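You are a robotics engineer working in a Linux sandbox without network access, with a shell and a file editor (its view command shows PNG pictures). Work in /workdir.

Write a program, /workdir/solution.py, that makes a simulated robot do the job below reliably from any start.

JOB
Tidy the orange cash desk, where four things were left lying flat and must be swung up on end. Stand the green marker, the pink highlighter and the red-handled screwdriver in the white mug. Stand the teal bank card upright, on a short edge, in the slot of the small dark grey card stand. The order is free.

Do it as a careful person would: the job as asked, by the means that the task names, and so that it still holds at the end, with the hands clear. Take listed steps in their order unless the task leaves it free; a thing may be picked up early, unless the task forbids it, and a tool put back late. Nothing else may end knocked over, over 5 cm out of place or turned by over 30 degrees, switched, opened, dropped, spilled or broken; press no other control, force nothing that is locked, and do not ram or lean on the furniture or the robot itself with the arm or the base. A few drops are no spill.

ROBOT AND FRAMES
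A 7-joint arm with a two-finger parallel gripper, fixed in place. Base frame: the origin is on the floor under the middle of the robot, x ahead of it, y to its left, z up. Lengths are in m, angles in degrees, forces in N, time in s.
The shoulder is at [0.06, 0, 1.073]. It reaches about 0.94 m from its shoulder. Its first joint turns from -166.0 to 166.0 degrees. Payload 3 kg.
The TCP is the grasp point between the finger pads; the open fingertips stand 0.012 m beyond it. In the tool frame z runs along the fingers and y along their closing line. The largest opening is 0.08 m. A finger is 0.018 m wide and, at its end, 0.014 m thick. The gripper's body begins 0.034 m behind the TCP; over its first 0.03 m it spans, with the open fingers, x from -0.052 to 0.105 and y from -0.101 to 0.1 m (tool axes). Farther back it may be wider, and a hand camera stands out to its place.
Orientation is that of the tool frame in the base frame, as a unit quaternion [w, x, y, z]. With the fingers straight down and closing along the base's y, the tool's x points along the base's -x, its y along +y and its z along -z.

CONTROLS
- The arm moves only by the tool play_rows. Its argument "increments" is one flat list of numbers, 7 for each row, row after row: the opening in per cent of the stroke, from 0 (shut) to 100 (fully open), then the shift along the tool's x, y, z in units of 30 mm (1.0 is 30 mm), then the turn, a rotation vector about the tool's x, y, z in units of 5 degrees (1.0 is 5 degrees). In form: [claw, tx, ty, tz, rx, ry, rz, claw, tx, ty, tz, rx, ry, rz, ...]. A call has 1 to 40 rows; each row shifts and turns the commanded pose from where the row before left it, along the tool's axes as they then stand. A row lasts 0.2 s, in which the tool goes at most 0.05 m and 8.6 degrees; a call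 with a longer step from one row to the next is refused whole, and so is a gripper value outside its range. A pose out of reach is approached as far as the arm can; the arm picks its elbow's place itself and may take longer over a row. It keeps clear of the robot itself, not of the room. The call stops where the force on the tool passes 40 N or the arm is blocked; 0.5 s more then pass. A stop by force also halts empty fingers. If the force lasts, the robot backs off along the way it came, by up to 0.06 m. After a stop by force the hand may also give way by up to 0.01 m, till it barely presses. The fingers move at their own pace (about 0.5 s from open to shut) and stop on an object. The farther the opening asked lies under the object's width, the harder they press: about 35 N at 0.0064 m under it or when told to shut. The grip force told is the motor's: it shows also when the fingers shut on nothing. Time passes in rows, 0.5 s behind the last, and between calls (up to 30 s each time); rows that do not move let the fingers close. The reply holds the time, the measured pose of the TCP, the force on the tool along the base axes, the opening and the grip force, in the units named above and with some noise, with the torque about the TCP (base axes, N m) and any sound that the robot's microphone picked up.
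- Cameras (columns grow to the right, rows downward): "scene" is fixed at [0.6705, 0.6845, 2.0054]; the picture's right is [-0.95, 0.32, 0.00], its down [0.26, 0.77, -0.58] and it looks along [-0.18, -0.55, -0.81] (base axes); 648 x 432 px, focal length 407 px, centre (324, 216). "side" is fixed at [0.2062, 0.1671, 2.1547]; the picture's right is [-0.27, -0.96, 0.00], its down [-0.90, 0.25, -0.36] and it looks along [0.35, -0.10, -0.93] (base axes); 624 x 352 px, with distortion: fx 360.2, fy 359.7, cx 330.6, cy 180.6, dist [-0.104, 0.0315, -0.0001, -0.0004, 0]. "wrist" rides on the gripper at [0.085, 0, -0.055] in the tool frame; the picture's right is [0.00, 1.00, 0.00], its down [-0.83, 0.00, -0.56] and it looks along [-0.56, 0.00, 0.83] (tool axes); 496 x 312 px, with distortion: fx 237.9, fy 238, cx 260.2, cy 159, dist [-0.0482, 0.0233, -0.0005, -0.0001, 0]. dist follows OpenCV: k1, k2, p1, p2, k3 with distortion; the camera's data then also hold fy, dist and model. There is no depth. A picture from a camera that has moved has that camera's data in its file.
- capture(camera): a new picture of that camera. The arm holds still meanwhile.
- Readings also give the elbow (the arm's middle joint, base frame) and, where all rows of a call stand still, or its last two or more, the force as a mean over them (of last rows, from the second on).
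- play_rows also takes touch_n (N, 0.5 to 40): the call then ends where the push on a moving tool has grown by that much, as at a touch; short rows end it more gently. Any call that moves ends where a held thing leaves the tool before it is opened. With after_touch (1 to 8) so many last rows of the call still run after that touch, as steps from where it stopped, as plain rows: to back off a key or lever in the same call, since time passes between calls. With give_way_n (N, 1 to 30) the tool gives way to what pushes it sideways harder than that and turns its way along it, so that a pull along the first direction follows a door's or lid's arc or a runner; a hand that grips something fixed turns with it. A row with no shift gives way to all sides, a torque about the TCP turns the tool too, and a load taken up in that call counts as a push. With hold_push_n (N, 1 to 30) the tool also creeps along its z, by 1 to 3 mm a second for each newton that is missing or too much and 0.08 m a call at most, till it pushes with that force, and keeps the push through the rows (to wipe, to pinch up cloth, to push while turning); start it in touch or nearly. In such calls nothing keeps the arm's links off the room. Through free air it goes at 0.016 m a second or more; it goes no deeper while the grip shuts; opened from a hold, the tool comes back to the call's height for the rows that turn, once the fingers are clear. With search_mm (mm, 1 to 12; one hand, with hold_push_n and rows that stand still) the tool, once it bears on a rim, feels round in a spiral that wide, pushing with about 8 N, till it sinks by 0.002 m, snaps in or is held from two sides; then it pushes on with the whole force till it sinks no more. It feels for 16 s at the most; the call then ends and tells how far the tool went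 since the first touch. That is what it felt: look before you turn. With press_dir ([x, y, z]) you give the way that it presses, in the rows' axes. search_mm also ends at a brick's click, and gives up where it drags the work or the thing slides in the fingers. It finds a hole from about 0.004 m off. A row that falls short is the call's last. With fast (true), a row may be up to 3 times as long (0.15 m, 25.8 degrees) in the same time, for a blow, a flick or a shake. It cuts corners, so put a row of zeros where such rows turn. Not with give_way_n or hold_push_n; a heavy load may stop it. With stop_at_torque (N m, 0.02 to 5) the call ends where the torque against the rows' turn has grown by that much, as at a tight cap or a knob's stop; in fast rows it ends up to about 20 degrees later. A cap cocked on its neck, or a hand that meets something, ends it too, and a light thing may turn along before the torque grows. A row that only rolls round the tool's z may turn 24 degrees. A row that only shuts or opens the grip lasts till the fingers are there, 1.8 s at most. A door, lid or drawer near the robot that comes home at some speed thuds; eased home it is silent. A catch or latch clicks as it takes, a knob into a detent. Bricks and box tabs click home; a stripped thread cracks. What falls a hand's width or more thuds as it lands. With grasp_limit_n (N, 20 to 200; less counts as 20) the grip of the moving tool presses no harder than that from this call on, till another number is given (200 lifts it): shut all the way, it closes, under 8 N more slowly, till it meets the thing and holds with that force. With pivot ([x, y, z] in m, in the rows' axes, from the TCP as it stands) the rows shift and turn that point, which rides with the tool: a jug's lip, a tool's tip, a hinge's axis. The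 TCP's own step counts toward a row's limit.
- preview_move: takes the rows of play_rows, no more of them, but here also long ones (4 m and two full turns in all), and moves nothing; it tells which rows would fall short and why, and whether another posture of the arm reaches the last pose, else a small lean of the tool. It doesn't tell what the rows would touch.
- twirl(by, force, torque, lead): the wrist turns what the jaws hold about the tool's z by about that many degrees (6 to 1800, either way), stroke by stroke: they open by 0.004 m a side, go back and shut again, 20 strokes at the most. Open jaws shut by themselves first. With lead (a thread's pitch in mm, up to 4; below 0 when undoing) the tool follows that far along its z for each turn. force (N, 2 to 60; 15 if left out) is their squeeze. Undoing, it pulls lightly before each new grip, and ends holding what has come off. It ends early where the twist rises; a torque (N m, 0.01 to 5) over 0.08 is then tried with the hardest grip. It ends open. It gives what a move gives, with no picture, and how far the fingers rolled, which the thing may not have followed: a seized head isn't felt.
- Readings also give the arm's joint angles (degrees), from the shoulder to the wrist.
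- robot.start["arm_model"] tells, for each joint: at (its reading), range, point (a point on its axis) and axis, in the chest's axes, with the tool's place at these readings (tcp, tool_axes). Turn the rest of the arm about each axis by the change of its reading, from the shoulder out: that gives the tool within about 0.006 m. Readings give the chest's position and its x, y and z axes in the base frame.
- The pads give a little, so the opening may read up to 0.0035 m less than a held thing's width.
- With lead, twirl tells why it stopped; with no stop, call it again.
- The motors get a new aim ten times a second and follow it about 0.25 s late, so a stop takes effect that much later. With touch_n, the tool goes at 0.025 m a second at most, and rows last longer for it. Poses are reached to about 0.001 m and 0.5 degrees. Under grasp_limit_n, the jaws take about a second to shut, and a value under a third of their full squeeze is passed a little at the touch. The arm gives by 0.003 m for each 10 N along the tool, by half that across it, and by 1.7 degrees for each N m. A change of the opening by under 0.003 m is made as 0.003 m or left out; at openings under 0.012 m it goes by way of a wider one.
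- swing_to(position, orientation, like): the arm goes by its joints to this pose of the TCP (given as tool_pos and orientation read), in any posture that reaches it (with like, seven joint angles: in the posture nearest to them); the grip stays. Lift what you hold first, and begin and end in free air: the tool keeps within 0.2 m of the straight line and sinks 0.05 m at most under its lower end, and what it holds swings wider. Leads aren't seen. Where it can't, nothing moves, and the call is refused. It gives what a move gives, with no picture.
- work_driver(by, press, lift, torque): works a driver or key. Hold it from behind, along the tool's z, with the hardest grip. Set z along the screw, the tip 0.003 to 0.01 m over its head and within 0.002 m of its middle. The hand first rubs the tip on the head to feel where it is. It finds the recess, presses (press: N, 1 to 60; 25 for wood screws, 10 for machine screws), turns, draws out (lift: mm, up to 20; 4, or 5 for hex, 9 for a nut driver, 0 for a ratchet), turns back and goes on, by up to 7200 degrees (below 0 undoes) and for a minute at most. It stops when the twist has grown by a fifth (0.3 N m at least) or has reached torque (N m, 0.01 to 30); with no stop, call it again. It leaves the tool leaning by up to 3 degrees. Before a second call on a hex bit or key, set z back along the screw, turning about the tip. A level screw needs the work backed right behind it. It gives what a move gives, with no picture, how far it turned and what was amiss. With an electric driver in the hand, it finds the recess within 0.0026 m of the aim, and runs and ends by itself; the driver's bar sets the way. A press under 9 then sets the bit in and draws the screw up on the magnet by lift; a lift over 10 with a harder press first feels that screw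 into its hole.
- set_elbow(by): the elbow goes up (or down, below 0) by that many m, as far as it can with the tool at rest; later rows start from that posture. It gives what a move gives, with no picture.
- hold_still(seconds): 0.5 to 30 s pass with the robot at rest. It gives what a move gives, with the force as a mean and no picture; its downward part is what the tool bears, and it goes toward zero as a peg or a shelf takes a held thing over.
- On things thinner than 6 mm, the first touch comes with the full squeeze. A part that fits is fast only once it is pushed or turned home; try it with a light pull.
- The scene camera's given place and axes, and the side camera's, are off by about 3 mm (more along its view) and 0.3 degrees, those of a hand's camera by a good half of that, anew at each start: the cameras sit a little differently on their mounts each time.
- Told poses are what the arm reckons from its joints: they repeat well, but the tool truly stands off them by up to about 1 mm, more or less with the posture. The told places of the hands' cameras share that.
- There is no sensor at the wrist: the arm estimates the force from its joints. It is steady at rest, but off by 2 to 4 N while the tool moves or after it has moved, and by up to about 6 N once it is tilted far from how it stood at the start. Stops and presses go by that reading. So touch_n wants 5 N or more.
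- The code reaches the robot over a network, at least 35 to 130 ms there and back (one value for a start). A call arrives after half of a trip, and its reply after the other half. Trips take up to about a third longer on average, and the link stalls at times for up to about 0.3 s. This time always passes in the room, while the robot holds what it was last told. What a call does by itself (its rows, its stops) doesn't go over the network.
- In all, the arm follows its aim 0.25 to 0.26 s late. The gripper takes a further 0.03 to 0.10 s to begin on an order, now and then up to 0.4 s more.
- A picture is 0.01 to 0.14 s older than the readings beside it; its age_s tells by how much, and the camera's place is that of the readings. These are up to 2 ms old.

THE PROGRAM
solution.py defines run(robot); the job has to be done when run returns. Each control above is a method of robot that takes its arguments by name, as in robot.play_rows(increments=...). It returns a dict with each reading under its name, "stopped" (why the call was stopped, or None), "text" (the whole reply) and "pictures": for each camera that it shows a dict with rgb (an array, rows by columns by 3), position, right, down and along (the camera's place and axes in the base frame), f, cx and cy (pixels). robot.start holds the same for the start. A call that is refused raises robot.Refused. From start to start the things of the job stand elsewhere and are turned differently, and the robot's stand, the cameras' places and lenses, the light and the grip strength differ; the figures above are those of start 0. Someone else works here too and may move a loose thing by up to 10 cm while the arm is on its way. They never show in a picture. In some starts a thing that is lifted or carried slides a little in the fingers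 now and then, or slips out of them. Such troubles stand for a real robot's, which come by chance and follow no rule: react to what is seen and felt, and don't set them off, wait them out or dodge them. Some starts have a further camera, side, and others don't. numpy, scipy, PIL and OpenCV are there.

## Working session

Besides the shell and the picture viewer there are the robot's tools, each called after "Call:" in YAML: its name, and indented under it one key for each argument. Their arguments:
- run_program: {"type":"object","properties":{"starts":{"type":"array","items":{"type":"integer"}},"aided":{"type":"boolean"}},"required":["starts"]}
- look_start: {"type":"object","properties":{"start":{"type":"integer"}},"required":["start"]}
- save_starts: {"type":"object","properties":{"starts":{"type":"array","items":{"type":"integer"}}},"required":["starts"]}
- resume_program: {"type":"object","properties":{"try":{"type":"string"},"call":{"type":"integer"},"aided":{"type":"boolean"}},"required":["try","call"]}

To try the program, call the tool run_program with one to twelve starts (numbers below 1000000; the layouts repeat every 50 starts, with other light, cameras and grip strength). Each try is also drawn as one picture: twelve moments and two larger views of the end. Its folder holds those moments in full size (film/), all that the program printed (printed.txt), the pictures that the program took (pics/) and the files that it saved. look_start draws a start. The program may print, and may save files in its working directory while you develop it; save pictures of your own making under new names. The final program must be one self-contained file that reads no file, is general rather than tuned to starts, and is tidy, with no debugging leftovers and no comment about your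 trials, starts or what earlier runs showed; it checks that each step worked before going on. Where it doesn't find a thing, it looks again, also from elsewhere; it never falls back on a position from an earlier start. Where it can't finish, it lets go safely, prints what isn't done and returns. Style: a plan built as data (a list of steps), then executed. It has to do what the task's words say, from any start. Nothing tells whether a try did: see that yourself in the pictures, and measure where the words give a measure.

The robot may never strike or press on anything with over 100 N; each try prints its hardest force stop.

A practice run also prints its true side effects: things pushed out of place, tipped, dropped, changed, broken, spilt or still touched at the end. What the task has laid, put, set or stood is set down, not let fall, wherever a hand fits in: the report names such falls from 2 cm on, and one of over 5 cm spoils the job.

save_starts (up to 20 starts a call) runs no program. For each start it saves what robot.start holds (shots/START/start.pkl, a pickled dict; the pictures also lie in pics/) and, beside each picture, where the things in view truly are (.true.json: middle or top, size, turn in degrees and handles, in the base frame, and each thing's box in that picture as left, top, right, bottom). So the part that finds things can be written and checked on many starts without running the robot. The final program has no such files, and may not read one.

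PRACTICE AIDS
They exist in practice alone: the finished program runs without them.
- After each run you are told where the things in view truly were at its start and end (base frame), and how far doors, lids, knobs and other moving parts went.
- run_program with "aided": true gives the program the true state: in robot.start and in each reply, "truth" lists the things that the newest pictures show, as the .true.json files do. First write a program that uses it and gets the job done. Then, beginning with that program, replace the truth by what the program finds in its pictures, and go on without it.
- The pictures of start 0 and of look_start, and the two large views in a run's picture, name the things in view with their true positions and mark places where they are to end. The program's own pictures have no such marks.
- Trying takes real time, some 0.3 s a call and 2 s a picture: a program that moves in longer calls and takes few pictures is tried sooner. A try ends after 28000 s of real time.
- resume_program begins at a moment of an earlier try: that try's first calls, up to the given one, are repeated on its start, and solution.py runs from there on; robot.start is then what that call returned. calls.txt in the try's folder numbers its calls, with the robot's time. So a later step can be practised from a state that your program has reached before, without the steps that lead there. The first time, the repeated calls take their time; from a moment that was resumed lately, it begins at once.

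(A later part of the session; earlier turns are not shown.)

```bash
cd /workdir && cat src/a_geometry.py src/b_kinematics.py src/c_things.py
```

```text
"""Stands two pens and a screwdriver in the mug, and the bank card in the slot of its stand."""
from collections import Counter
from typing import Callable, NamedTuple

import cv2
import numpy as np
from scipy.sparse import csr_matrix
from scipy.sparse.csgraph import dijkstra
from scipy.spatial import cKDTree
from scipy.spatial.transform import Rotation

X, Y, UP = np.eye(3)
RANDOM = np.random.default_rng(0)


class Setback(Exception):
    """A step did not work out; it may be tried again after a fresh look."""


# ---------------------------------------------------------------- geometry

def norm(v):
    return np.linalg.norm(v, axis=-1)


def unit(v):
    v = np.asarray(v, float)
    return v / np.maximum(norm(v), 1e-12)[..., None]


def flat(v):
    return np.asarray(v, float) * [1, 1, 0]


def heading(angle):
    angle = np.asarray(angle, float)
    return np.stack([np.cos(angle), np.sin(angle), 0 * angle], -1)


def bearing(v):
    return np.arctan2(v[..., 1], v[..., 0])


def wrap(angle, period=2 * np.pi):
    return (angle + period / 2) % period - period / 2


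def turn(axis, angle):
    """Rotation matrices about one unit axis, by an angle or an array of angles in radians."""
    cross = np.cross(np.eye(3), axis)
    angle = np.asarray(angle, float)[..., None, None]
    return np.eye(3) + np.sin(angle) * cross + (1 - np.cos(angle)) * (cross @ cross)


def axes_from(z, x):
    """Right-handed axes, as columns, with this z and with x as near to the given one as can be."""
    z = unit(z)
    y = unit(np.cross(z, x))
    return np.stack([np.cross(y, z), y, np.broadcast_to(z, y.shape)], -1)


def grid(*values):
    return np.stack(np.meshgrid(*values, indexing="ij"), -1).reshape(-1, len(values)).astype(float)


class Pose(NamedTuple):
    """A place and axes, or a batch of them."""
    p: np.ndarray
    R: np.ndarray

    def moved(self, shift):
        return Pose(self.p + shift, self.R)

    def turned(self, directions):
        return np.atleast_2d(directions) @ np.swapaxes(self.R, -1, -2)

    def place(self, points):
        return self.p[..., None, :] + self.turned(points)

    def local(self, points):
        return (points - self.p) @ self.R

    def then(self, inner):
        """The pose that is `inner` as seen from this one."""
        return Pose(self.p + (self.R @ inner.p[..., None])[..., 0], self.R @ inner.R)

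    def inverse(self):
        back = np.swapaxes(self.R, -1, -2)
        return Pose(-(back @ self.p[..., None])[..., 0], back)

    def ahead(self, distance):
        return self.moved(distance * self.R[..., 2])

    def pick(self, index):
        return Pose(self.p[index], self.R[index])

    def angle_to(self, other):
        return Rotation.from_matrix(self.R.T @ other.R).magnitude()

    def towards(self, other, share):
        spin = Rotation.from_matrix(self.R.T @ other.R).as_rotvec()
        return Pose(self.p + share * (other.p - self.p), self.R @ Rotation.from_rotvec(share * spin).as_matrix())


class Block(NamedTuple):
    """A box with rounded edges; with no width and height it is a rod."""
    pose: Pose
    half: tuple
    radius: float = 0.0

    def distance(self, points):
        beyond = np.abs(self.pose.local(points)) - self.half
        return norm(np.maximum(beyond, 0)) + np.minimum(beyond.max(-1), 0) - self.radius


class Drum(NamedTuple):
    """An upright cylinder that reaches down from the middle of its top."""
    top: np.ndarray
    radius: float

    def distance(self, points):
        aside = norm(points[..., :2] - self.top[:2]) - self.radius
        above = points[..., 2] - self.top[2]
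        return np.hypot(np.maximum(aside, 0), np.maximum(above, 0)) + np.minimum(np.maximum(aside, above), 0)


def rod(a, b, radius):
    a, b = np.asarray(a, float), np.asarray(b, float)
    across = np.eye(3)[np.argmin(np.abs(b - a))]
    return Block(Pose((a + b) / 2, axes_from(b - a, across)), (0, 0, norm(b - a) / 2), radius)


def gap(solids, points, radii=0.0):
    """The least distance from each set of balls to any of the solids."""
    least = np.ones(points.shape[:-2])
    for solid in solids:
        least = np.minimum(least, (solid.distance(points) - radii).min(-1))
    return least


# ---------------------------------------------------------------- the robot's shape and reach

STROKE = 0.08
FINGERTIP = 0.012
FINGER_HALF_WIDTH = 0.009
CAMERA_AT = np.array([0.085, 0.0, -0.055])
CAMERA_TILT = np.radians(34.1)
MAST = [rod((-0.155, 0.168, 0.7), (-0.135, 0.172, 1.55), 0.03), rod((-0.11, 0.12, 1.58), (-0.11, 0.23, 1.58), 0.07)]


def hand_points(opening):
    """Points on the outline of the fingers, the gripper's body and its camera, in the tool frame."""
    side = opening / 2
    outer = ((0.012, 0.0), (0.012, 0.007), (0.012, 0.014), (0.003, 0.0), (-0.007, 0.0), (0.0, 0.015),
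             (-0.011, 0.019), (-0.022, 0.024), (-0.022, 0.008), (-0.032, 0.027))
    fingers = [(x, sign * (side + y), z) for z, y in outer for x in (-0.009, 0.009) for sign in (-1, 1)]
    return np.vstack([
        fingers,
        grid((-0.013, 0.013), np.linspace(-0.09, 0.09, 13), [-0.035]),
        grid((-0.021, 0.021), np.linspace(-0.1, 0.1, 13), [-0.041]),
        grid((-0.027, 0, 0.027), (-0.102, 0.102), [-0.056]),
        grid((-0.032, 0.032), np.linspace(-0.102, 0.102, 9), (-0.075, -0.125)),
        grid([-0.052], (-0.016, 0, 0.016), (-0.044, -0.078)),
        grid([-0.037], (-0.016, 0, 0.016), [-0.044]),
        CAMERA_AT + grid((-0.015, 0.015), (-0.018, 0, 0.018), (-0.02, 0.013)) @ turn(Y, -CAMERA_TILT).T,
    ])


class Kinematics:
    """Forward and inverse kinematics for batches of postures, in radians."""

    def __init__(self, start):
        model, chest = start["arm_model"], np.array(start["chest position"])
        self.zero = np.radians(model["at"])
        self.low, self.high = np.radians(model["range"]).T + np.radians([[3], [-3]])
        self.points = np.vstack([model["point"], model["tcp"]]) + chest
        self.axes = unit(model["axis"])
        self.tool = Rotation.from_matrix(np.array(model["tool_axes"]).T).as_matrix()
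        self.shoulder = self.points[0]
        # The elbow stays bent the usual way, and the hand camera stays off the forearm.
        self.low[3] = np.radians(30)
        self.high[5] = np.radians(140)

    def forward(self, q):
        """The tool's pose, and a point and an axis for each joint."""
        q = np.atleast_2d(q)
        p, R = np.tile(self.shoulder, (len(q), 1)), np.tile(np.eye(3), (len(q), 1, 1))
        points, axes = [], []
        for i, axis in enumerate(self.axes):
            points.append(p)
            axes.append(R @ axis)
            R = R @ turn(axis, q[:, i] - self.zero[i])
            p = p + R @ (self.points[i + 1] - self.points[i])
        return Pose(p, R @ self.tool), np.stack(points, 1), np.stack(axes, 1)

    def inverse(self, goal, q, rounds=30):
        """Postures near q that give the goal poses, and which of them do."""
        q = np.array(np.atleast_2d(q))
        places, turns = np.broadcast_to(goal.p, (len(q), 3)), np.broadcast_to(goal.R, (len(q), 3, 3))
        reached, busy = np.zeros(len(q), bool), np.arange(len(q))
        for _ in range(rounds):
            if not len(busy):
                break
            tool, points, axes = self.forward(q[busy])
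            spin = Rotation.from_matrix(turns[busy] @ tool.R.transpose(0, 2, 1)).as_rotvec()
            error = np.hstack([places[busy] - tool.p, 0.3 * spin])
            slopes = np.concatenate([np.cross(axes, tool.p[:, None] - points), 0.3 * axes], 2)
            normal = slopes.transpose(0, 2, 1) @ slopes + 1e-4 * np.eye(6)
            step = (slopes @ np.linalg.solve(normal, error[..., None]))[..., 0]
            step *= 0.5 / np.maximum(np.abs(step).max(1, keepdims=True), 0.5)
            q[busy] = np.clip(q[busy] + step, self.low, self.high)
            reached[busy] = norm(error) < 4e-4
            busy = busy[~reached[busy]]
        return q, reached

    def seeds(self, places):
        """Rough elbow-up postures, one for each place, with the wrist turned at random."""
        usual = np.radians([0, 10, 0, 90, 0, 50, -45])
        spread = np.radians([35, 20, 35, 25, 100, 40, 150])
        q = usual + spread * RANDOM.uniform(-1, 1, (len(places), 7))
        q[:, 0] += bearing(places - self.shoulder)
        return np.clip(q, self.low, self.high)

    def strain(self, q):
        """A cost that grows near the joints' limits and with the elbow swung far aside."""
        slack = np.minimum(q - self.low, self.high - q)
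        return (np.maximum(0, 1 - slack / 0.35) ** 2).sum(-1) + 0.2 * q[..., 2] ** 2 + 0.05 * q[..., 4] ** 2

    @staticmethod
    def link_balls(points, axes):
        """Balls that cover the links, from the upper arm to the flange; the last seven are the wrist."""
        layout = ((2, 2, -0.17, 0.07), (2, 2, -0.08, 0.07), (3, 3, -0.055, 0.065), (3, 3, 0.055, 0.065),
                  (4, 4, -0.31, 0.07), (4, 4, -0.23, 0.07), (4, 4, -0.15, 0.07), (4, 4, -0.08, 0.06),
                  (5, 5, 0.0, 0.055), (5, 5, -0.075, 0.055), (5, 5, 0.075, 0.055),
                  (6, 6, -0.135, 0.05), (6, 6, -0.1, 0.05), (6, 6, -0.06, 0.048), (6, 6, -0.02, 0.048))
        centres = np.stack([points[:, at] + shift * axes[:, axis] for at, axis, shift, _ in layout], 1)
        return centres, np.array([ball[3] for ball in layout])

    def link_gap(self, q, solids):
        """How far the links keep from the solids, and the wrist and hand from the robot's own stand."""
        tool, points, axes = self.forward(q)
        centres, radii = self.link_balls(points, axes)
        own = MAST + [rod(self.shoulder - 0.35 * UP, self.shoulder, 0.125)]
        return np.minimum.reduce([gap(solids + MAST, centres, radii), gap(own, centres[:, -7:], radii[-7:]),
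                                  gap(own, tool.place(hand_points(STROKE)[::3]))])


# ---------------------------------------------------------------- the things: their sizes, shapes and looks

DESK_TOP = 1.11
DESK_DEPTH, DESK_WIDTH, DESK_SLAB = 0.6, 0.944, 0.06
SHOWCASE_TOP = 1.05
MUG_RADIUS, MUG_BORE, MUG_HANDLE, MUG_HEIGHT, MUG_DEPTH = 0.039, 0.035, 0.077, 0.095, 0.0885
MUG_RIM, MUG_FLOOR = DESK_TOP + MUG_HEIGHT, DESK_TOP + MUG_HEIGHT - MUG_DEPTH
CARD_LENGTH, CARD_WIDTH = 0.086, 0.054
SLOT_LENGTH, SLOT_WIDTH, STAND_HEIGHT, STAND_BASE = 0.056, 0.0033, 0.042, 0.012
SLOT_TOP, SLOT_FLOOR = DESK_TOP + STAND_HEIGHT, DESK_TOP + STAND_BASE


class Marks(NamedTuple):
    """Points where a colour should end, going outward by the given offsets; without offsets, where it should be."""
    colour: str
    weight: float
    points: np.ndarray
    outward: np.ndarray = None


def staggered(offsets):
    """Long offsets draw a fit in from afar, short ones make it exact."""
    return offsets * np.resize([0.1, 1.0, 0.25, 0.05, 0.55], offsets.shape[-2])[:, None]


def rectangle(half_x, half_y, count=10):
    along = np.linspace(-0.85, 0.85, count)
    points = np.vstack([grid((-1, 1), along, [0]), grid((-1, 1), along, [0])[:, [1, 0, 2]]])
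    return points * (half_x, half_y, 0), np.trunc(points)


def circle(radius):
    outward = heading(np.linspace(0, 2 * np.pi, 45, endpoint=False))
    return radius * outward, outward


def silhouette(poses, eye, outline, low, high, reach):
    """Points and offsets on the edge of an upright body: at its foot on the near side, at its top on the far side."""
    points, outward = poses.place(outline[0]), poses.turned(outline[1])
    near = ((eye - points) * outward).sum(-1, keepdims=True) > 0
    return points + np.where(near, low, high) * UP, staggered(reach * outward)


def box(pose, x, y, z):
    """The block that spans these ranges along the pose's axes."""
    spans = np.array([x, y, z])
    return Block(Pose(pose.place(spans.mean(1))[0], pose.R), np.ptp(spans, axis=1) / 2)


class Thing:
    """Its pose is at the middle of its foot unless told otherwise. It counts as seen from the score `sure` on."""
    name, colour, sure, turns = "", "", 0.35, 8
    anchor, height, rest_axes = np.zeros(3), 0.0, np.eye(3)

    def resting(self, places, yaws):
        return Pose(flat(places) + (DESK_TOP + self.height) * UP, turn(UP, yaws) @ self.rest_axes)


class Stick(Thing):
    """A pen or screwdriver. Its pose is at its middle, with z along it; `heads` are the ends that may point up."""
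    rest_axes, sure, sure_in_mug = axes_from(X, Y), 0.3, 0.22

    def __init__(self, name, colour, heads, bands):
        self.name, self.colour, self.heads, self.bands = name, colour, heads, np.array(bands)
        self.length, self.radius = np.ptp(self.bands[:, :2]), self.bands[:, 2].max()
        self.anchor, self.height = self.bands[self.bands[:, 2].argmax(), :2].mean() * UP, self.radius
        self.body = self.bands[self.bands[:, 2] > self.radius / 2, :2].ravel()[[0, -1]]
        self.coloured, self.plain = self.bands[self.bands[:, 3] > 0], self.bands[self.bands[:, 3] == 0]

    def solids(self, pose):
        return [Block(pose, (0, 0, self.length / 2 - self.radius / 2), self.radius)]

    def balls(self):
        return np.outer(np.linspace(-1, 1, 9) * (self.length / 2 - self.radius / 2), UP), self.radius

    def marks(self, poses, eye):
        axis = poses.R[:, None, :, 2]

        def sides(bands):
            spots = np.vstack([grid((-radius, radius), np.arange(a + 0.002, b, 0.004)) for a, b, radius, _ in bands])
            centres = poses.place(spots[:, 1:] * UP)
            outward = spots[:, :1] * unit(np.cross(axis, centres - eye))
            return centres + outward, staggered(outward)

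        def ends(spots):
            spots = np.repeat(spots, 5, 0)
            centres = poses.place(spots[:, :1] * UP)
            sight = unit(centres - eye)
            slant = (axis * sight).sum(-1, keepdims=True)
            outward = spots[:, 1:] * unit(axis - slant * sight)
            return centres + np.abs(slant) * outward, staggered(0.7 * outward)

        coloured, plain, (first, last) = self.coloured, self.plain, self.bands[[0, -1]]
        return [Marks(self.colour, 0.5, *sides(coloured)),
                Marks(self.colour, 0.2, *ends(np.vstack([coloured[:, [0, 2]] * (1, -1), coloured[:, [1, 2]]]))),
                Marks("white", 0.4 * np.diff(plain[:, :2]).sum() / self.length, *sides(plain)),
                Marks("cool", 0.25, *sides(self.bands)),
                Marks("cool", 0.05, *ends([(first[0], -first[2]), (last[1], last[2])]))]


class Card(Thing):
    """Its pose is at its middle, with z along its length and y across its faces."""
    name, colour, sure = "teal bank card", "teal", 0.3
    height, rest_axes = 0.0005, axes_from(X, Y)
    anchor = np.array([0.015, 0, 0.01])

    def solids(self, pose):
        return [Block(pose, (CARD_WIDTH / 2, 0, CARD_LENGTH / 2))]

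    def balls(self):
        return grid((-0.5, 0, 0.5), [0], (-0.5, 0, 0.5)) * (CARD_WIDTH, 0, CARD_LENGTH), 0.0

    def marks(self, poses, eye):
        outline = [part[:, [0, 2, 1]] for part in rectangle(CARD_WIDTH / 2, CARD_LENGTH / 2, 20)]
        edge = silhouette(poses, eye, outline, 0, 0, 0.008)
        return [Marks("teal", 0.8, *edge), Marks("cool", 0.2, *edge)]


class Mug(Thing):
    """Its x points to its handle."""
    name, colour, sure, turns = "white mug", "cool", 0.4, 2
    anchor = 0.07 * UP

    def solids(self, pose):
        return [Drum(flat(pose.p) + MUG_RIM * UP, MUG_RADIUS), box(pose, (0, MUG_HANDLE), (-0.008, 0.008), (0, 0.088))]

    def marks(self, poses, eye):
        return [Marks("cool", 0.5, *silhouette(poses, eye, circle(MUG_RADIUS), 0.002, MUG_HEIGHT, 0.012)),
                Marks("pale", 0.15, poses.place(circle(MUG_BORE + 0.002)[0]) + MUG_HEIGHT * UP),
                Marks("shade", 0.3, *silhouette(poses, eye, circle(MUG_BORE), MUG_HEIGHT, MUG_HEIGHT, 0.003))]


class Handle(Thing):
    """The mug, known by the bow of its handle alone."""

    def marks(self, poses, eye):
        radial = heading(np.repeat(np.linspace(-1.2, 1.4, 15), 2))[:, [0, 2, 1]]
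        centres, along = poses.place((0.045, 0, 0.054) + 0.027 * radial), poses.turned(np.cross(radial, Y))
        outward = np.resize([-0.0055, 0.0055], (30, 1)) * unit(np.cross(along, centres - eye))
        return [Marks("cool", 0.35, centres + outward, outward / 2), Marks("cool", 0.65, centres)]


class Stand(Thing):
    """Its x runs along its slot."""
    name, colour, sure = "card stand", "dark", 0.5
    anchor = 0.01 * UP

    def solids(self, pose):
        return [box(pose, (-0.04, 0.04), (-0.025, 0.025), (0, STAND_BASE)),
                box(pose, (-0.0315, 0.0315), (-0.0055, 0.0055), (0, STAND_HEIGHT))]

    def marks(self, poses, eye):
        return [Marks("dark", 1.0, *silhouette(poses, eye, rectangle(0.04, 0.025), 0, STAND_BASE, 0.012))]


class Slot(Thing):
    """The stand, known by the mouth of its slot alone."""
    name, sure = "slot of the card stand", 0.4

    def marks(self, poses, eye):
        points, outward = rectangle(SLOT_LENGTH / 2, SLOT_WIDTH / 2, 20)
        points[:40, 1] /= 2
        return [Marks("black", 1.0, *silhouette(poses, eye, (points, outward), STAND_HEIGHT, STAND_HEIGHT, 0.0016))]


class Terminal(Thing):
    """Its x runs from its keys to its card reader."""
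    name, colour = "card terminal", "dark"
    anchor = np.array([0.08, 0, 0.03])

    def solids(self, pose):
        return [box(pose, (-0.11, 0.11), (-0.05, 0.05), (0, 0.04)),
                box(pose, (-0.094, 0.006), (-0.037, 0.037), (0, 0.0465)),
                box(pose, (0.067, 0.085), (-0.035, 0.035), (0, 0.062))]

    def marks(self, poses, eye):
        return [Marks("dark", 0.85, *silhouette(poses, eye, rectangle(0.11, 0.05, 15), 0.002, 0.038, 0.015)),
                Marks("pale", 0.15, poses.place(grid((0.028, 0.042), np.linspace(-0.03, 0.03, 5), [0.04])))]


class Sign(Thing):
    """Its x runs along its board."""
    name, colour = "sign", "cool"
    anchor = 0.01 * UP

    def solids(self, pose):
        return [box(pose, (-0.07, 0.07), (-0.03, 0.03), (0, 0.01)),
                box(pose, (-0.07, 0.07), (-0.005, 0.005), (0, 0.086))]

    def marks(self, poses, eye):
        return [Marks("dark", 0.8, *silhouette(poses, eye, rectangle(0.07, 0.03), 0, 0.006, 0.012)),
                Marks("pale", 0.2, poses.place(grid(np.linspace(-0.05, 0.05, 6), [0], (0.02, 0.075))))]


class Desk(Thing):
    """Its pose is at the middle of the top's edge that faces the robot, with x into the desk."""
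    name = "orange desk"

    def solids(self, pose):
        half, lower = DESK_WIDTH / 2, SHOWCASE_TOP - DESK_TOP
        showcases = [box(pose, (-1.2, -0.02), (0.148, 0.62), (-1, lower)),
                     box(pose, (0, 0.7), (-1.6, -half), (-1, lower))]
        return [box(pose, (0, DESK_DEPTH), (-half, half), (-1, 0))] + showcases

    def spots(self, spacing):
        x, y = (np.arange(spacing / 2, size, spacing) for size in (DESK_DEPTH, DESK_WIDTH))
        return grid(x, y - DESK_WIDTH / 2, [0])

    def marks(self, poses, eye):
        middles = poses.moved(DESK_DEPTH / 2 * poses.R[..., 0])
        outline = rectangle(DESK_DEPTH / 2, DESK_WIDTH / 2, 40)
        return [Marks("orange", 0.6, *silhouette(middles, eye, outline, -DESK_SLAB, 0, 0.04)),
                Marks("orange", 0.4, poses.place(self.spots(0.07)))]


class DeskEdge(Thing):
    """A stretch of the desk's edge, about its pose."""
    name = "edge of the desk"

    def marks(self, poses, eye):
        points = grid([0], np.linspace(-0.16, 0.16, 80), [0])
        return [Marks("orange", 1.0, *silhouette(poses, eye, (points, 0 * points - X), -DESK_SLAB, 0, 0.006))]


class Pads(Thing):
    """The seams between the dark pads and the white fingers of the open gripper. Its pose is the tool's."""
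    name, sure = "finger pads", 0.7

    def marks(self, poses, eye):
        seam = np.vstack([np.linspace((0.0102, 0.0086, 0.0085), (0.0102, 0.0086, -0.003), 10),
                          np.linspace((0.0085, 0.0072, -0.0052), (-0.0055, 0.0076, -0.0048), 10)]) + STROKE / 2 * Y
        seams = np.vstack([seam, seam * (1, -1, 1)])
        outward = np.sign(seams[:, 1:2]) * poses.R[:, None, :, 1]
        return [Marks("black", 1.0, poses.place(seams), staggered(0.002 * outward))]


class CardEdge(Thing):
    """The held card as the hand camera sees it: edge on, as a dark line that ends at its lower corner."""
    name, sure = "edge of the card", 0.1

    def marks(self, poses, eye):
        def line(start, stop):
            points = poses.place(grid([CARD_WIDTH / 2], [0], CARD_LENGTH / 2 + np.linspace(start, stop, 40)))
            aside = np.resize([0.001, -0.001], (40, 1)) * poses.R[:, None, :, 1]
            return points + 1.38 * aside, aside

        return [Marks("unlit", 0.1, *line(-0.04, 0)), Marks("unlit", 0.5, *line(-0.008, 0.0017)),
                Marks("unlit", -0.55, *line(0.0017, 0.012))]


# A band runs along a stick: from, to, its radius, and whether it has the stick's colour.
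MARKER = Stick("green marker", "green", (1, -1),
               ((-0.0675, -0.06, 0.008, 1), (-0.06, 0.021, 0.0083, 0), (0.021, 0.0675, 0.009, 1)))
HIGHLIGHTER = Stick("pink highlighter", "pink", (1, -1), ((-0.061, -0.055, 0.008, 0), (-0.055, 0.061, 0.0083, 1)))
SCREWDRIVER = Stick("red-handled screwdriver", "red", (-1,),
                    ((-0.0715, -0.064, 0.007, 0), (-0.064, 0.016, 0.0073, 1), (0.016, 0.0715, 0.0025, 0)))
STICKS = (HIGHLIGHTER, MARKER, SCREWDRIVER)
CARD, MUG, STAND, TERMINAL, SIGN, DESK = Card(), Mug(), Stand(), Terminal(), Sign(), Desk()
CARD_EDGE, HANDLE, SLOT, DESK_EDGE, PADS = CardEdge(), Handle(), Slot(), DeskEdge(), Pads()


class Scene(dict):
    """Where each thing was seen last, and which things stand where they should. What the hand holds is not in it."""

    def __init__(self):
        super().__init__()
        self.standing = set()

    def __missing__(self, thing):
        raise Setback(f"the place of the {thing.name} is not known")

    def resting(self):
        return [thing for thing in self if thing is not DESK and thing not in self.standing]

    def solids(self, but=()):
        return [solid for thing, pose in self.items() if thing not in but for solid in thing.solids(pose)]

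    def propped(self, thing):
        """Whether the thing lies so close to another that it may rest on it."""
        centres, radius = thing.balls()
        return gap(self.solids(but=[thing, DESK]), self[thing].place(centres), radius) < 0.004

    def edges(self):
        """Poses along the desk's near edge and its two ends, with x into the desk."""
        near = grid([0], np.arange(0.08, DESK_WIDTH - 0.08, 0.025) - DESK_WIDTH / 2, [0])
        ends = grid(np.arange(0.06, DESK_DEPTH - 0.08, 0.04), (-DESK_WIDTH / 2, DESK_WIDTH / 2), [0])
        yaws = np.append(np.zeros(len(near)), -np.pi / 2 * np.sign(ends[:, 1]))
        return self[DESK].then(Pose(np.vstack([near, ends]), turn(UP, yaws)))

    def inland(self, points):
        """How far the points are from the nearest edge of the desk; below zero they are beyond it."""
        x, y, _ = np.moveaxis(self[DESK].local(points), -1, 0)
        return np.minimum(np.minimum(x, DESK_DEPTH - x), DESK_WIDTH / 2 - np.abs(y))
```

```bash
cd /workdir && cat src/e_vision.py
```

```text
# ---------------------------------------------------------------- finding things in pictures

def ramp(value, zero, one):
    return np.clip((value - zero) / (one - zero), 0, 1)


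def colour_maps(rgb):
    """How much each pixel looks like each colour. "cool" is whatever lacks the desk's warmth."""
    rgb = cv2.GaussianBlur(rgb.astype(np.float32), (0, 0), 0.5)
    logs = np.log(rgb + 12)
    red, blue = logs[..., 0] - logs[..., 1], logs[..., 2] - logs[..., 1]
    cool = ramp(blue, -0.65, -0.1)
    plain = ramp(np.hypot(red, blue), 0.5, 0.3)
    rosy = ramp(red, 0.03, 0.1) * ramp(red, 0.65, 0.5)
    return {"orange": ramp(blue, -0.2, -0.5) * ramp(red, 0.05, 0.15),
            "green": ramp(red, -0.05, -0.25) * ramp(blue - 0.15 * red, -0.02, -0.12),
            "teal": ramp(red, -0.12, -0.4) * ramp(blue, 0.24, 0.14),
            "pink": rosy * ramp(red + blue, 0.05, 0.25) * ramp(rgb[..., 0], 70, 100),
            "red": ramp(red + 0.7 * blue, 0.2, 0.45) * ramp(red, 0.45, 0.6),
            "cool": cool,
            "dark": cool * ramp(rgb.max(-1), 170, 120) * ramp(blue - np.abs(red + 0.1), -0.4, -0.2),
            "pale": plain * ramp(rgb.mean(-1), 90, 140),
            "white": 1.5 * logs[..., 2],
            "shade": -4 * logs.mean(-1),
            "black": -logs.mean(-1),
            "unlit": -logs[..., 0]}


class View:
    """A picture with its camera's geometry, and with the parts that the robot hides left out."""

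    def __init__(self, picture, robot_parts):
        axes = np.transpose([picture[key] for key in ("right", "down", "along")])
        self.camera = Pose(np.array(picture["position"]), axes)
        self.focal = np.array([picture["f"], picture.get("fy", picture["f"])])
        self.centre = np.array([picture["cx"], picture["cy"]]) - 0.5
        self.lens = picture.get("dist", np.zeros(5))
        self.maps = colour_maps(np.asarray(picture["rgb"]))
        free = np.pad(np.ones(np.subtract(self.maps["cool"].shape, 4), np.float32), 2)
        for points in robot_parts:
            ahead = points[self.camera.local(points)[:, 2] > 0.02]
            if len(ahead) == len(points):
                cv2.fillConvexPoly(free, cv2.convexHull(self.pixels(ahead).astype(np.int32)), 0)
        self.maps["free"] = free

    def pixels(self, points):
        local = self.camera.local(points)
        x, y = np.moveaxis(local[..., :2] / np.maximum(local[..., 2:], 1e-3), -1, 0)
        r2 = np.minimum(x * x + y * y, 2.0)
        k1, k2, p1, p2, k3 = self.lens
        gain = 1 + r2 * (k1 + r2 * (k2 + r2 * k3)) + 2 * np.clip(p1 * y + p2 * x, -0.1, 0.1)
        return np.stack([x * gain + p2 * r2, y * gain + p1 * r2], -1) * self.focal + self.centre

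    def sample(self, colour, pixels):
        table = np.clip(pixels, -9, 9999).astype(np.float32).reshape(-1, *pixels.shape[-2:])
        return cv2.remap(self.maps[colour], table, None, cv2.INTER_LINEAR).reshape(pixels.shape[:-1])

    def match(self, thing, poses, hidden=None):
        """For each pose, how well the picture shows the thing there, and which share of the thing is in sight."""
        score = seen = 0.0
        for marks in thing.marks(poses, self.camera.p):
            pixels = self.pixels(marks.points)
            if marks.outward is None:
                free, value = self.sample("free", pixels), 2 * self.sample(marks.colour, pixels) - 1
            else:
                step = self.pixels(marks.points + marks.outward) - pixels
                pair = pixels + np.multiply.outer([-1, 1], step + 0.7 * unit(step))
                free = self.sample("free", pair).min(0)
                value = np.clip(np.subtract(*self.sample(marks.colour, pair)), -1, 1)
            free = (free > 0.99) & (True if hidden is None else ~hidden(marks.points, self.camera.p))
            score, seen = score + marks.weight * (free * value).mean(-1), seen + marks.weight * free.mean(-1)
        return score, seen


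class Sighting(NamedTuple):
    pose: Pose
    score: float


def on_desk(pose, changes):
    """The pose slid along the desk and turned about the upright."""
    return Pose(pose.p + changes * (1, 1, 0), turn(UP, changes[:, 2]) @ pose.R)


def shifted(pose, changes):
    """The pose moved along as many of its own axes as there are changes."""
    return Pose(pose.p + changes @ pose.R.T[:changes.shape[1]], np.tile(pose.R, (len(changes), 1, 1)))


def scores(thing, views, pose, hidden=None):
    """How well each view shows the thing in this pose, going by the part of it that is in sight."""
    matches = [view.match(thing, pose.pick(None), hidden) for view in views]
    return np.array([score[0] / max(seen[0], 0.25 if hidden else 0.6) for score, seen in matches])


def fit(thing, views, pose, spread, vary=on_desk, hidden=None):
    """The pose near the given one that matches the views best, with its score in the view that shows it best."""
    mean, spread = np.zeros(len(spread)), np.array(spread)
    for _ in range(11):
        changes = mean + spread * RANDOM.normal(size=(70, len(mean)))
        changes[0] = mean
        poses = vary(pose, changes)
        best = changes[np.argsort(-sum(view.match(thing, poses, hidden)[0] for view in views))[:8]]
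        mean, spread = best[:4].mean(0), 0.7 * best.std(0) + 0.3 * spread
    pose = vary(pose, mean[None]).pick(0)
    return Sighting(pose, scores(thing, views, pose, hidden).max())


def best_of(thing, views, poses, spread, **how):
    """Fits the thing from the few poses of a batch that match best, and gives the best fit."""
    def total(batch):
        return sum(view.match(thing, batch, how.get("hidden"))[0] for view in views)

    totals = np.concatenate([total(poses.pick(slice(i, i + 500))) for i in range(0, len(poses.p), 500)])
    fits = []
    for _ in range(4):
        start = poses.pick(totals.argmax())
        fits.append(fit(thing, views, start, spread, **how))
        totals[(norm(poses.p - start.p) < 3 * spread[0]) & (np.abs(poses.R - start.R).max((1, 2)) < 0.6)] = -np.inf
    return max(fits, key=lambda sighting: total(sighting.pose.pick(None))[0])


def evidence(thing, views, pose):
    """How far the views speak for the thing in this pose or, below zero, against it. What they hide counts nothing."""
    matches = [view.match(thing, pose.pick(None)) for view in views]
    return sum(score[0] - thing.sure / 2 * seen[0] for score, seen in matches)


def search_desk(views, shoulder):
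    count = 3000
    yaws = RANDOM.uniform(-np.pi / 2, np.pi / 2, count)
    ahead, aside = RANDOM.uniform((0.1, -0.6), (0.7, 0.6), (count, 2)).T[..., None]
    poses = DESK.resting(shoulder + ahead * heading(yaws) + aside * heading(yaws + np.pi / 2), yaws)
    return fit(DESK, views, best_of(DESK, views, poses, (0.05, 0.05, 0.1)).pose, (0.01, 0.01, 0.02))


def search(thing, views, scene):
    """Looks for a resting thing wherever on the desk its colour shows."""
    plain = thing.colour in ("cool", "dark")
    spots = scene[DESK].place(DESK.spots(0.012) if plain else DESK.spots(0.005) * 1.15 - 0.045 * X)
    if plain:
        spots = spots[gap(scene.solids(but=[thing, DESK, CARD, *STICKS]), spots[:, None]) > 0.01]
    spots += (thing.height + thing.rest_axes[2] @ thing.anchor) * UP
    pixels = [view.pixels(spots) for view in views]
    free = np.array([view.sample("free", at) for view, at in zip(views, pixels)])
    shown = np.array([view.sample(thing.colour, at) for view, at in zip(views, pixels)])
    share = (free * shown).sum(0) / (free.sum(0) + 0.2)
    spots = np.repeat(spots[np.argsort(-share)[:np.clip((share > 0.25).sum(), 1, 5000 // thing.turns)]], thing.turns, 0)
    poses = thing.resting(spots, (np.arange(len(spots)) + RANDOM.random(len(spots))) * 2 * np.pi / thing.turns)
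    found = best_of(thing, views, poses.moved(-flat(poses.R @ thing.anchor)), (0.007, 0.007, 2 / thing.turns))
    return Sighting(search_handle(views, found.pose), found.score) if thing is MUG else found


def search_handle(views, mug):
    poses = on_desk(mug, grid([0], [0], np.radians(np.arange(0, 360, 3))))
    return poses.pick(np.argmax(sum(view.match(HANDLE, poses)[0] for view in views)))


def search_slot(view, stand):
    changes = RANDOM.normal(size=(1500, 3)) * (0.003, 0.003, 0.03)
    return best_of(SLOT, [view], on_desk(stand, changes), (0.001, 0.001, 0.015))


def search_in_mug(stick, views, mug, expected):
    """The pose of a stick that stands in the mug, or nothing. It is placed by where it meets floor and rim."""
    def within(offsets):
        return offsets * np.minimum(1, (MUG_BORE - stick.radius) / np.maximum(norm(offsets), 1e-9))[:, None]

    def leaning(head, crossings):
        foot, rim = (np.pad(within(part), ((0, 0), (0, 1))) for part in (crossings[:, :2], crossings[:, 2:]))
        axis = unit(rim - foot + MUG_DEPTH * UP)
        return Pose(flat(mug.p) + foot + MUG_FLOOR * UP + stick.length / 2 * axis, axes_from(head * axis, X))

    def vary(pose, changes):
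        axis = pose.R[:, 2]
        crossings = [(pose.p + axis * (level - pose.p[2]) / axis[2] - mug.p)[:2] for level in (MUG_FLOOR, MUG_RIM)]
        return leaning(np.sign(axis[2]), np.ravel(crossings) + changes)

    def hidden(points, eye):
        at_rim = points + (eye - points) * (MUG_RIM - points[..., 2:]) / (eye[2] - points[..., 2:])
        return (points[..., 2] < MUG_RIM) & (norm(flat(at_rim - mug.p)) > MUG_BORE)

    count, spread = 3000, (0.003, 0.003, 0.003, 0.003)
    poses = leaning(RANDOM.choice((-1, 1), (count, 1)), RANDOM.normal(size=(count, 4)) * (0.015, 0.015, 0.04, 0.04))
    found = best_of(stick, views, poses, spread, vary=vary, hidden=hidden)
    if expected:
        near = fit(stick, views, expected, spread, vary, hidden)
        found = near if near.score > 0.85 * found.score else found
    step = 0.001
    spots = found.pose.place(np.outer(np.hstack([np.arange(a, b, step) for a, b in stick.coloured[:, :2]]), UP))
    tinted = step * sum(view.sample(stick.colour, view.pixels(spots)) @ ~hidden(spots, view.camera.p) for view in views)
    # In a single view, a stick that lies behind the mug can look like one that stands in it.
    shown = (scores(stick, views, found.pose, hidden) > stick.sure_in_mug).sum() >= (1 if expected else 2)
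    return found.pose if shown and tinted > np.diff(stick.coloured[:, :2]).min() / 3 else None


def search_in_hand(stick, views, tool, hold):
    """How the held stick sits in the fingers, between which it may have swivelled and slid."""
    def slipped(pose, changes):
        return tool.then(Pose(changes * (1, 0, 1), turn(Y, changes[:, 1]))).then(tool.inverse().then(pose))

    expected = tool.then(hold)
    changes = grid((-0.006, 0, 0.006), np.radians(np.arange(-50, 51, 2)), (0, 0.003, 0.006))
    found = best_of(stick, views, slipped(expected, changes), (0.001, 0.02, 0.001), vary=slipped)
    clearly = evidence(stick, views, found.pose) > evidence(stick, views, expected) + 0.2
    return tool.inverse().then(found.pose) if found.score > stick.sure and clearly else hold


def robot_parts(model, q, tool, opening):
    """Sets of points whose hulls cover the robot: the fingers first, then the hand, the links and the mast."""
    hand = tool.place(hand_points(opening))
    _, points, axes = model.forward(q)
    centres, radii = model.link_balls(points, axes)
    ball = unit(grid((-1, 0.01, 1), (-1, 0, 1), (-1, 0, 1)))
    links = [centre + radius * ball for centre, radius in zip(centres[0], radii)]
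    posts = [np.vstack([end + post.radius * ball for end in post.pose.place([post.half, np.negative(post.half)])])
             for post in MAST + [rod(model.shoulder - 0.35 * UP, model.shoulder, 0.1)]]
    return [hand[:40:2], hand[1:40:2], hand[40:-12], hand[-12:], *links, *posts]


class Eyes:
    """Takes the pictures, moving the hand camera where needed, and keeps the scene up to date."""

    def __init__(self, robot, arm, scene):
        self.robot, self.arm, self.scene = robot, arm, scene
        self.fixed_cameras = [name for name in robot.start["pictures"] if name != "wrist"]
        self.mount_errors = {name: np.zeros(3) for name in robot.start["pictures"]}

    def view(self, camera="wrist", of_load=False):
        arm = self.arm
        parts = robot_parts(arm.model, arm.q, arm.tool, arm.width)[:2 if camera == "wrist" else None]
        if arm.load in STICKS and not of_load:
            corners = grid((-1, 1), (-1, 1), (-1, 1)) * (arm.load.radius, arm.load.radius, arm.load.length / 2)
            parts.append(arm.tool.then(arm.hold).place(corners))
        view = View(self.robot.capture(camera=camera)["pictures"][camera], parts)
        mount = arm.tool.R if camera == "wrist" else np.eye(3)
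        view.camera = view.camera.moved(-mount @ self.mount_errors[camera])
        return view

    def fixed_views(self):
        return [self.view(camera) for camera in self.fixed_cameras]

    def calibrate(self):
        """Learns from the open fingers how the hand camera sits on its mount."""
        self.arm.grip(STROKE)
        view = View(self.robot.capture(camera="wrist")["pictures"]["wrist"], [])
        guesses = shifted(self.arm.tool, 0.002 * RANDOM.normal(size=(2000, 3)))
        pads = best_of(PADS, [view], guesses, (0.0005, 0.0005, 0.0005), vary=shifted)
        if pads.score > PADS.sure:
            self.mount_errors["wrist"] = self.arm.tool.local(pads.pose.p)

    def look_at(self, target, distance=0.25, along=-UP):
        """A view of the target from the hand camera, as nearly along the given direction as the arm allows."""
        arm, count = self.arm, 300
        sight = unit(unit(along) + RANDOM.normal(size=(count, 3)) * (0.8, 0.8, 0) * RANDOM.random((count, 1)))
        away = distance * RANDOM.uniform(1, 1.5, (count, 1))
        past_load = turn(X, 0.3 * (arm.load in STICKS))
        axes = axes_from(sight, heading(RANDOM.uniform(-np.pi, np.pi, count))) @ past_load @ turn(Y, CAMERA_TILT - 0.17)
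        tools = Pose(target - away * sight - axes @ CAMERA_AT, axes)
        cost = 2 * norm(sight - unit(along)) ** 2 + 4 * away[:, 0]
        arm.swing(arm.choose([tools], np.where(arm.hand_room(tools) > 0.045, cost, np.inf), 2, "take a look")[1])
        return self.view()

    def sweep(self, views=()):
        """Views that cover the whole desk. The hand stays high, as it is not known what stands there."""
        views, close = [*views, *self.fixed_views()], []
        known = self.scene.get(DESK)
        desk = known or search_desk(views, self.arm.model.shoulder).pose
        try:
            for spot in grid((0, -0.31, 0.31), (0.15, 0.42), [0])[:, [1, 0, 2]]:
                patch = desk.place(spot + grid((-0.13, 0, 0.13), (-0.14, 0, 0.14), (0, 0.08)))
                if np.mean(sum(view.sample("free", view.pixels(patch)) for view in close) > 0) < 0.95:
                    self.scene[DESK] = desk.moved(0.15 * UP)
                    close.append(self.look_at(desk.place(spot)[0], 0.42))
                    desk = known or search_desk(views + close, self.arm.model.shoulder).pose
        finally:
            self.scene[DESK] = desk
        return views + close

    def survey(self):
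        """Finds all things on the desk, and learns from them how far the fixed cameras are off."""
        self.scene.clear()
        views = self.sweep([self.view()])
        for thing in (TERMINAL, MUG, STAND, SIGN, CARD, *STICKS):
            sighting = search(thing, views, self.scene)
            if sighting.score > thing.sure:
                self.scene[thing] = sighting.pose
        for camera, view in zip(self.fixed_cameras, views[1:]):
            fits = {thing: fit(thing, [view], self.scene[thing], (0.006, 0.006, 0.01))
                    for thing in self.scene.resting()}
            errors = [seen.pose.p - self.scene[thing].p for thing, seen in fits.items() if seen.score > thing.sure]
            if errors:
                self.mount_errors[camera] += np.median(errors, 0)

    def moved_things(self):
        """The resting things that the fixed cameras show in another place, which is then noted."""
        views, moved = self.fixed_views(), []
        for thing in self.scene.resting():
            known = self.scene[thing]
            here = fit(thing, views, known, (0.003, 0.003, 0.02))
            if here.score > thing.sure and norm(here.pose.p - known.p) < 0.018:
                continue
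            there = search(thing, views, self.scene)
            gain = evidence(thing, views, there.pose) - evidence(thing, views, known)
            if there.score > thing.sure + 0.05 and gain > 0.15 and 0.018 < norm(there.pose.p - known.p) < 0.15:
                self.scene[thing] = there.pose
                moved.append(thing)
        return moved

    def find(self, thing):
        """Measures a resting thing from near by and gives that view. If it is gone, the search widens."""
        for gather in (None, self.fixed_views, self.sweep):
            if gather:
                guess = search(thing, gather(), self.scene)
                if guess.score > 0.7 * thing.sure:
                    self.scene[thing] = guess.pose
            for _ in range(2 if thing in self.scene else 0):
                expected = self.scene[thing]
                view = self.look_at(expected.place(thing.anchor * (thing is MUG))[0])
                sighting = search(thing, [view], self.scene)
                if sighting.score < thing.sure:
                    break
                self.scene[thing] = sighting.pose
                if norm(sighting.pose.p - expected.p) < 0.04:
                    return view
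        self.scene.pop(thing, None)
        raise Setback(f"cannot see the {thing.name}")

    def confirm(self, thing):
        """A last look from just above a lying thing."""
        expected = self.scene[thing]
        sighting = fit(thing, [self.view()], expected, (0.003, 0.003, 0.03))
        across, _, along = np.abs(expected.local(sighting.pose.p))
        turned = expected.angle_to(sighting.pose)
        if sighting.score < 0.8 * thing.sure or across > 0.004 or along > 0.012 or turned > 0.1:
            raise Setback(f"the {thing.name} is no longer where it was")

    def look_into_mug(self):
        """Measures the mug from two sides, and notes which sticks stand in it, and how."""
        scene, views = self.scene, [self.find(MUG)]
        sticks = [stick for stick in STICKS if stick not in scene.resting() and stick is not self.arm.load]
        mouth, first = scene[MUG].p + MUG_HEIGHT * UP, unit(scene[MUG].p - views[0].camera.p)
        outward = unit(flat(mouth - self.arm.model.shoulder))
        aside = np.copysign(1, first @ np.cross(UP, outward)) * np.cross(UP, outward)
        views.append(self.look_at(mouth, along=first - 0.6 * aside))
        scene[MUG] = search_handle(views, fit(MUG, views, scene[MUG], (0.002, 0.002), shifted).pose)
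        further = [0.7 * outward + side - UP for side in (aside, -aside)]
        for stick in sticks:
            expected = scene[stick] if stick in scene.standing else None
            pose = search_in_mug(stick, views, scene[MUG], expected)
            while expected and further and not pose:
                views.append(self.look_at(mouth, along=further.pop(0)))
                pose = search_in_mug(stick, views, scene[MUG], expected)
            if pose:
                scene[stick] = pose
                scene.standing.add(stick)
            elif stick in scene.standing:
                scene.standing.remove(stick)
                del scene[stick]

    def measure_edge(self, view, edge):
        """Corrects the desk's place by this stretch of its edge, if the view shows it."""
        sighting = fit(DESK_EDGE, [view], edge, (0.004,), shifted)
        if sighting.score > DESK_EDGE.sure:
            self.scene[DESK] = self.scene[DESK].moved(sighting.pose.p - edge.p)

    def stick_has_slid(self):
        """Measures the held stick anew, and tells whether its ends are well off where they were thought to be."""
        arm, before = self.arm, self.arm.hold
        # The hand camera sees a stick that points away from it end on, which tells little.
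        cameras = self.fixed_cameras + ["wrist"] * int(before.p[0] > 0)
        arm.hold = search_in_hand(arm.load, [self.view(camera, of_load=True) for camera in cameras], arm.tool, before)
        centres = arm.load.balls()[0]
        return norm(arm.hold.place(centres) - before.place(centres)).max() > 0.006

    def measure_hold(self):
        """How the squared card sits in the fingers, or nothing if it does not show there."""
        tool = self.arm.tool
        holds = grid(np.arange(-0.02, 0.021, 0.002), np.arange(-0.003, 0.0031, 0.0005), [CARD_HOLD - CARD_LENGTH / 2])
        edge = best_of(CARD_EDGE, [self.view()], shifted(tool, holds), (0.001, 0.0003), vary=shifted)
        return tool.inverse().then(edge.pose) if edge.score > CARD_EDGE.sure else None

    def look_at_slot(self):
        """Notes whether the card stands in the slot. That takes two views, as it may also lie behind the stand."""
        def hidden(points, _):
            return points[..., 2] < SLOT_TOP + 0.004

        stand = self.scene[STAND]
        upright = Pose(stand.p + (STAND_BASE + CARD_LENGTH / 2) * UP, stand.R)
        across = stand.R[:, 1] * np.sign(stand.R[:, 1] @ (stand.p - self.arm.model.shoulder))
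        views = [self.look_at(upright.p, along=across + aside * stand.R[:, 0] - UP) for aside in (-0.6, 0.6)]
        pose = fit(CARD, views, upright, (0.002, 0.002, 0.02), hidden=hidden).pose
        if scores(CARD, views, pose, hidden).min() > CARD.sure and norm(pose.p - upright.p) < 0.012:
            self.scene[CARD] = upright
            self.scene.standing.add(CARD)
        else:
            self.scene.pop(CARD, None)
            self.scene.standing.discard(CARD)
```

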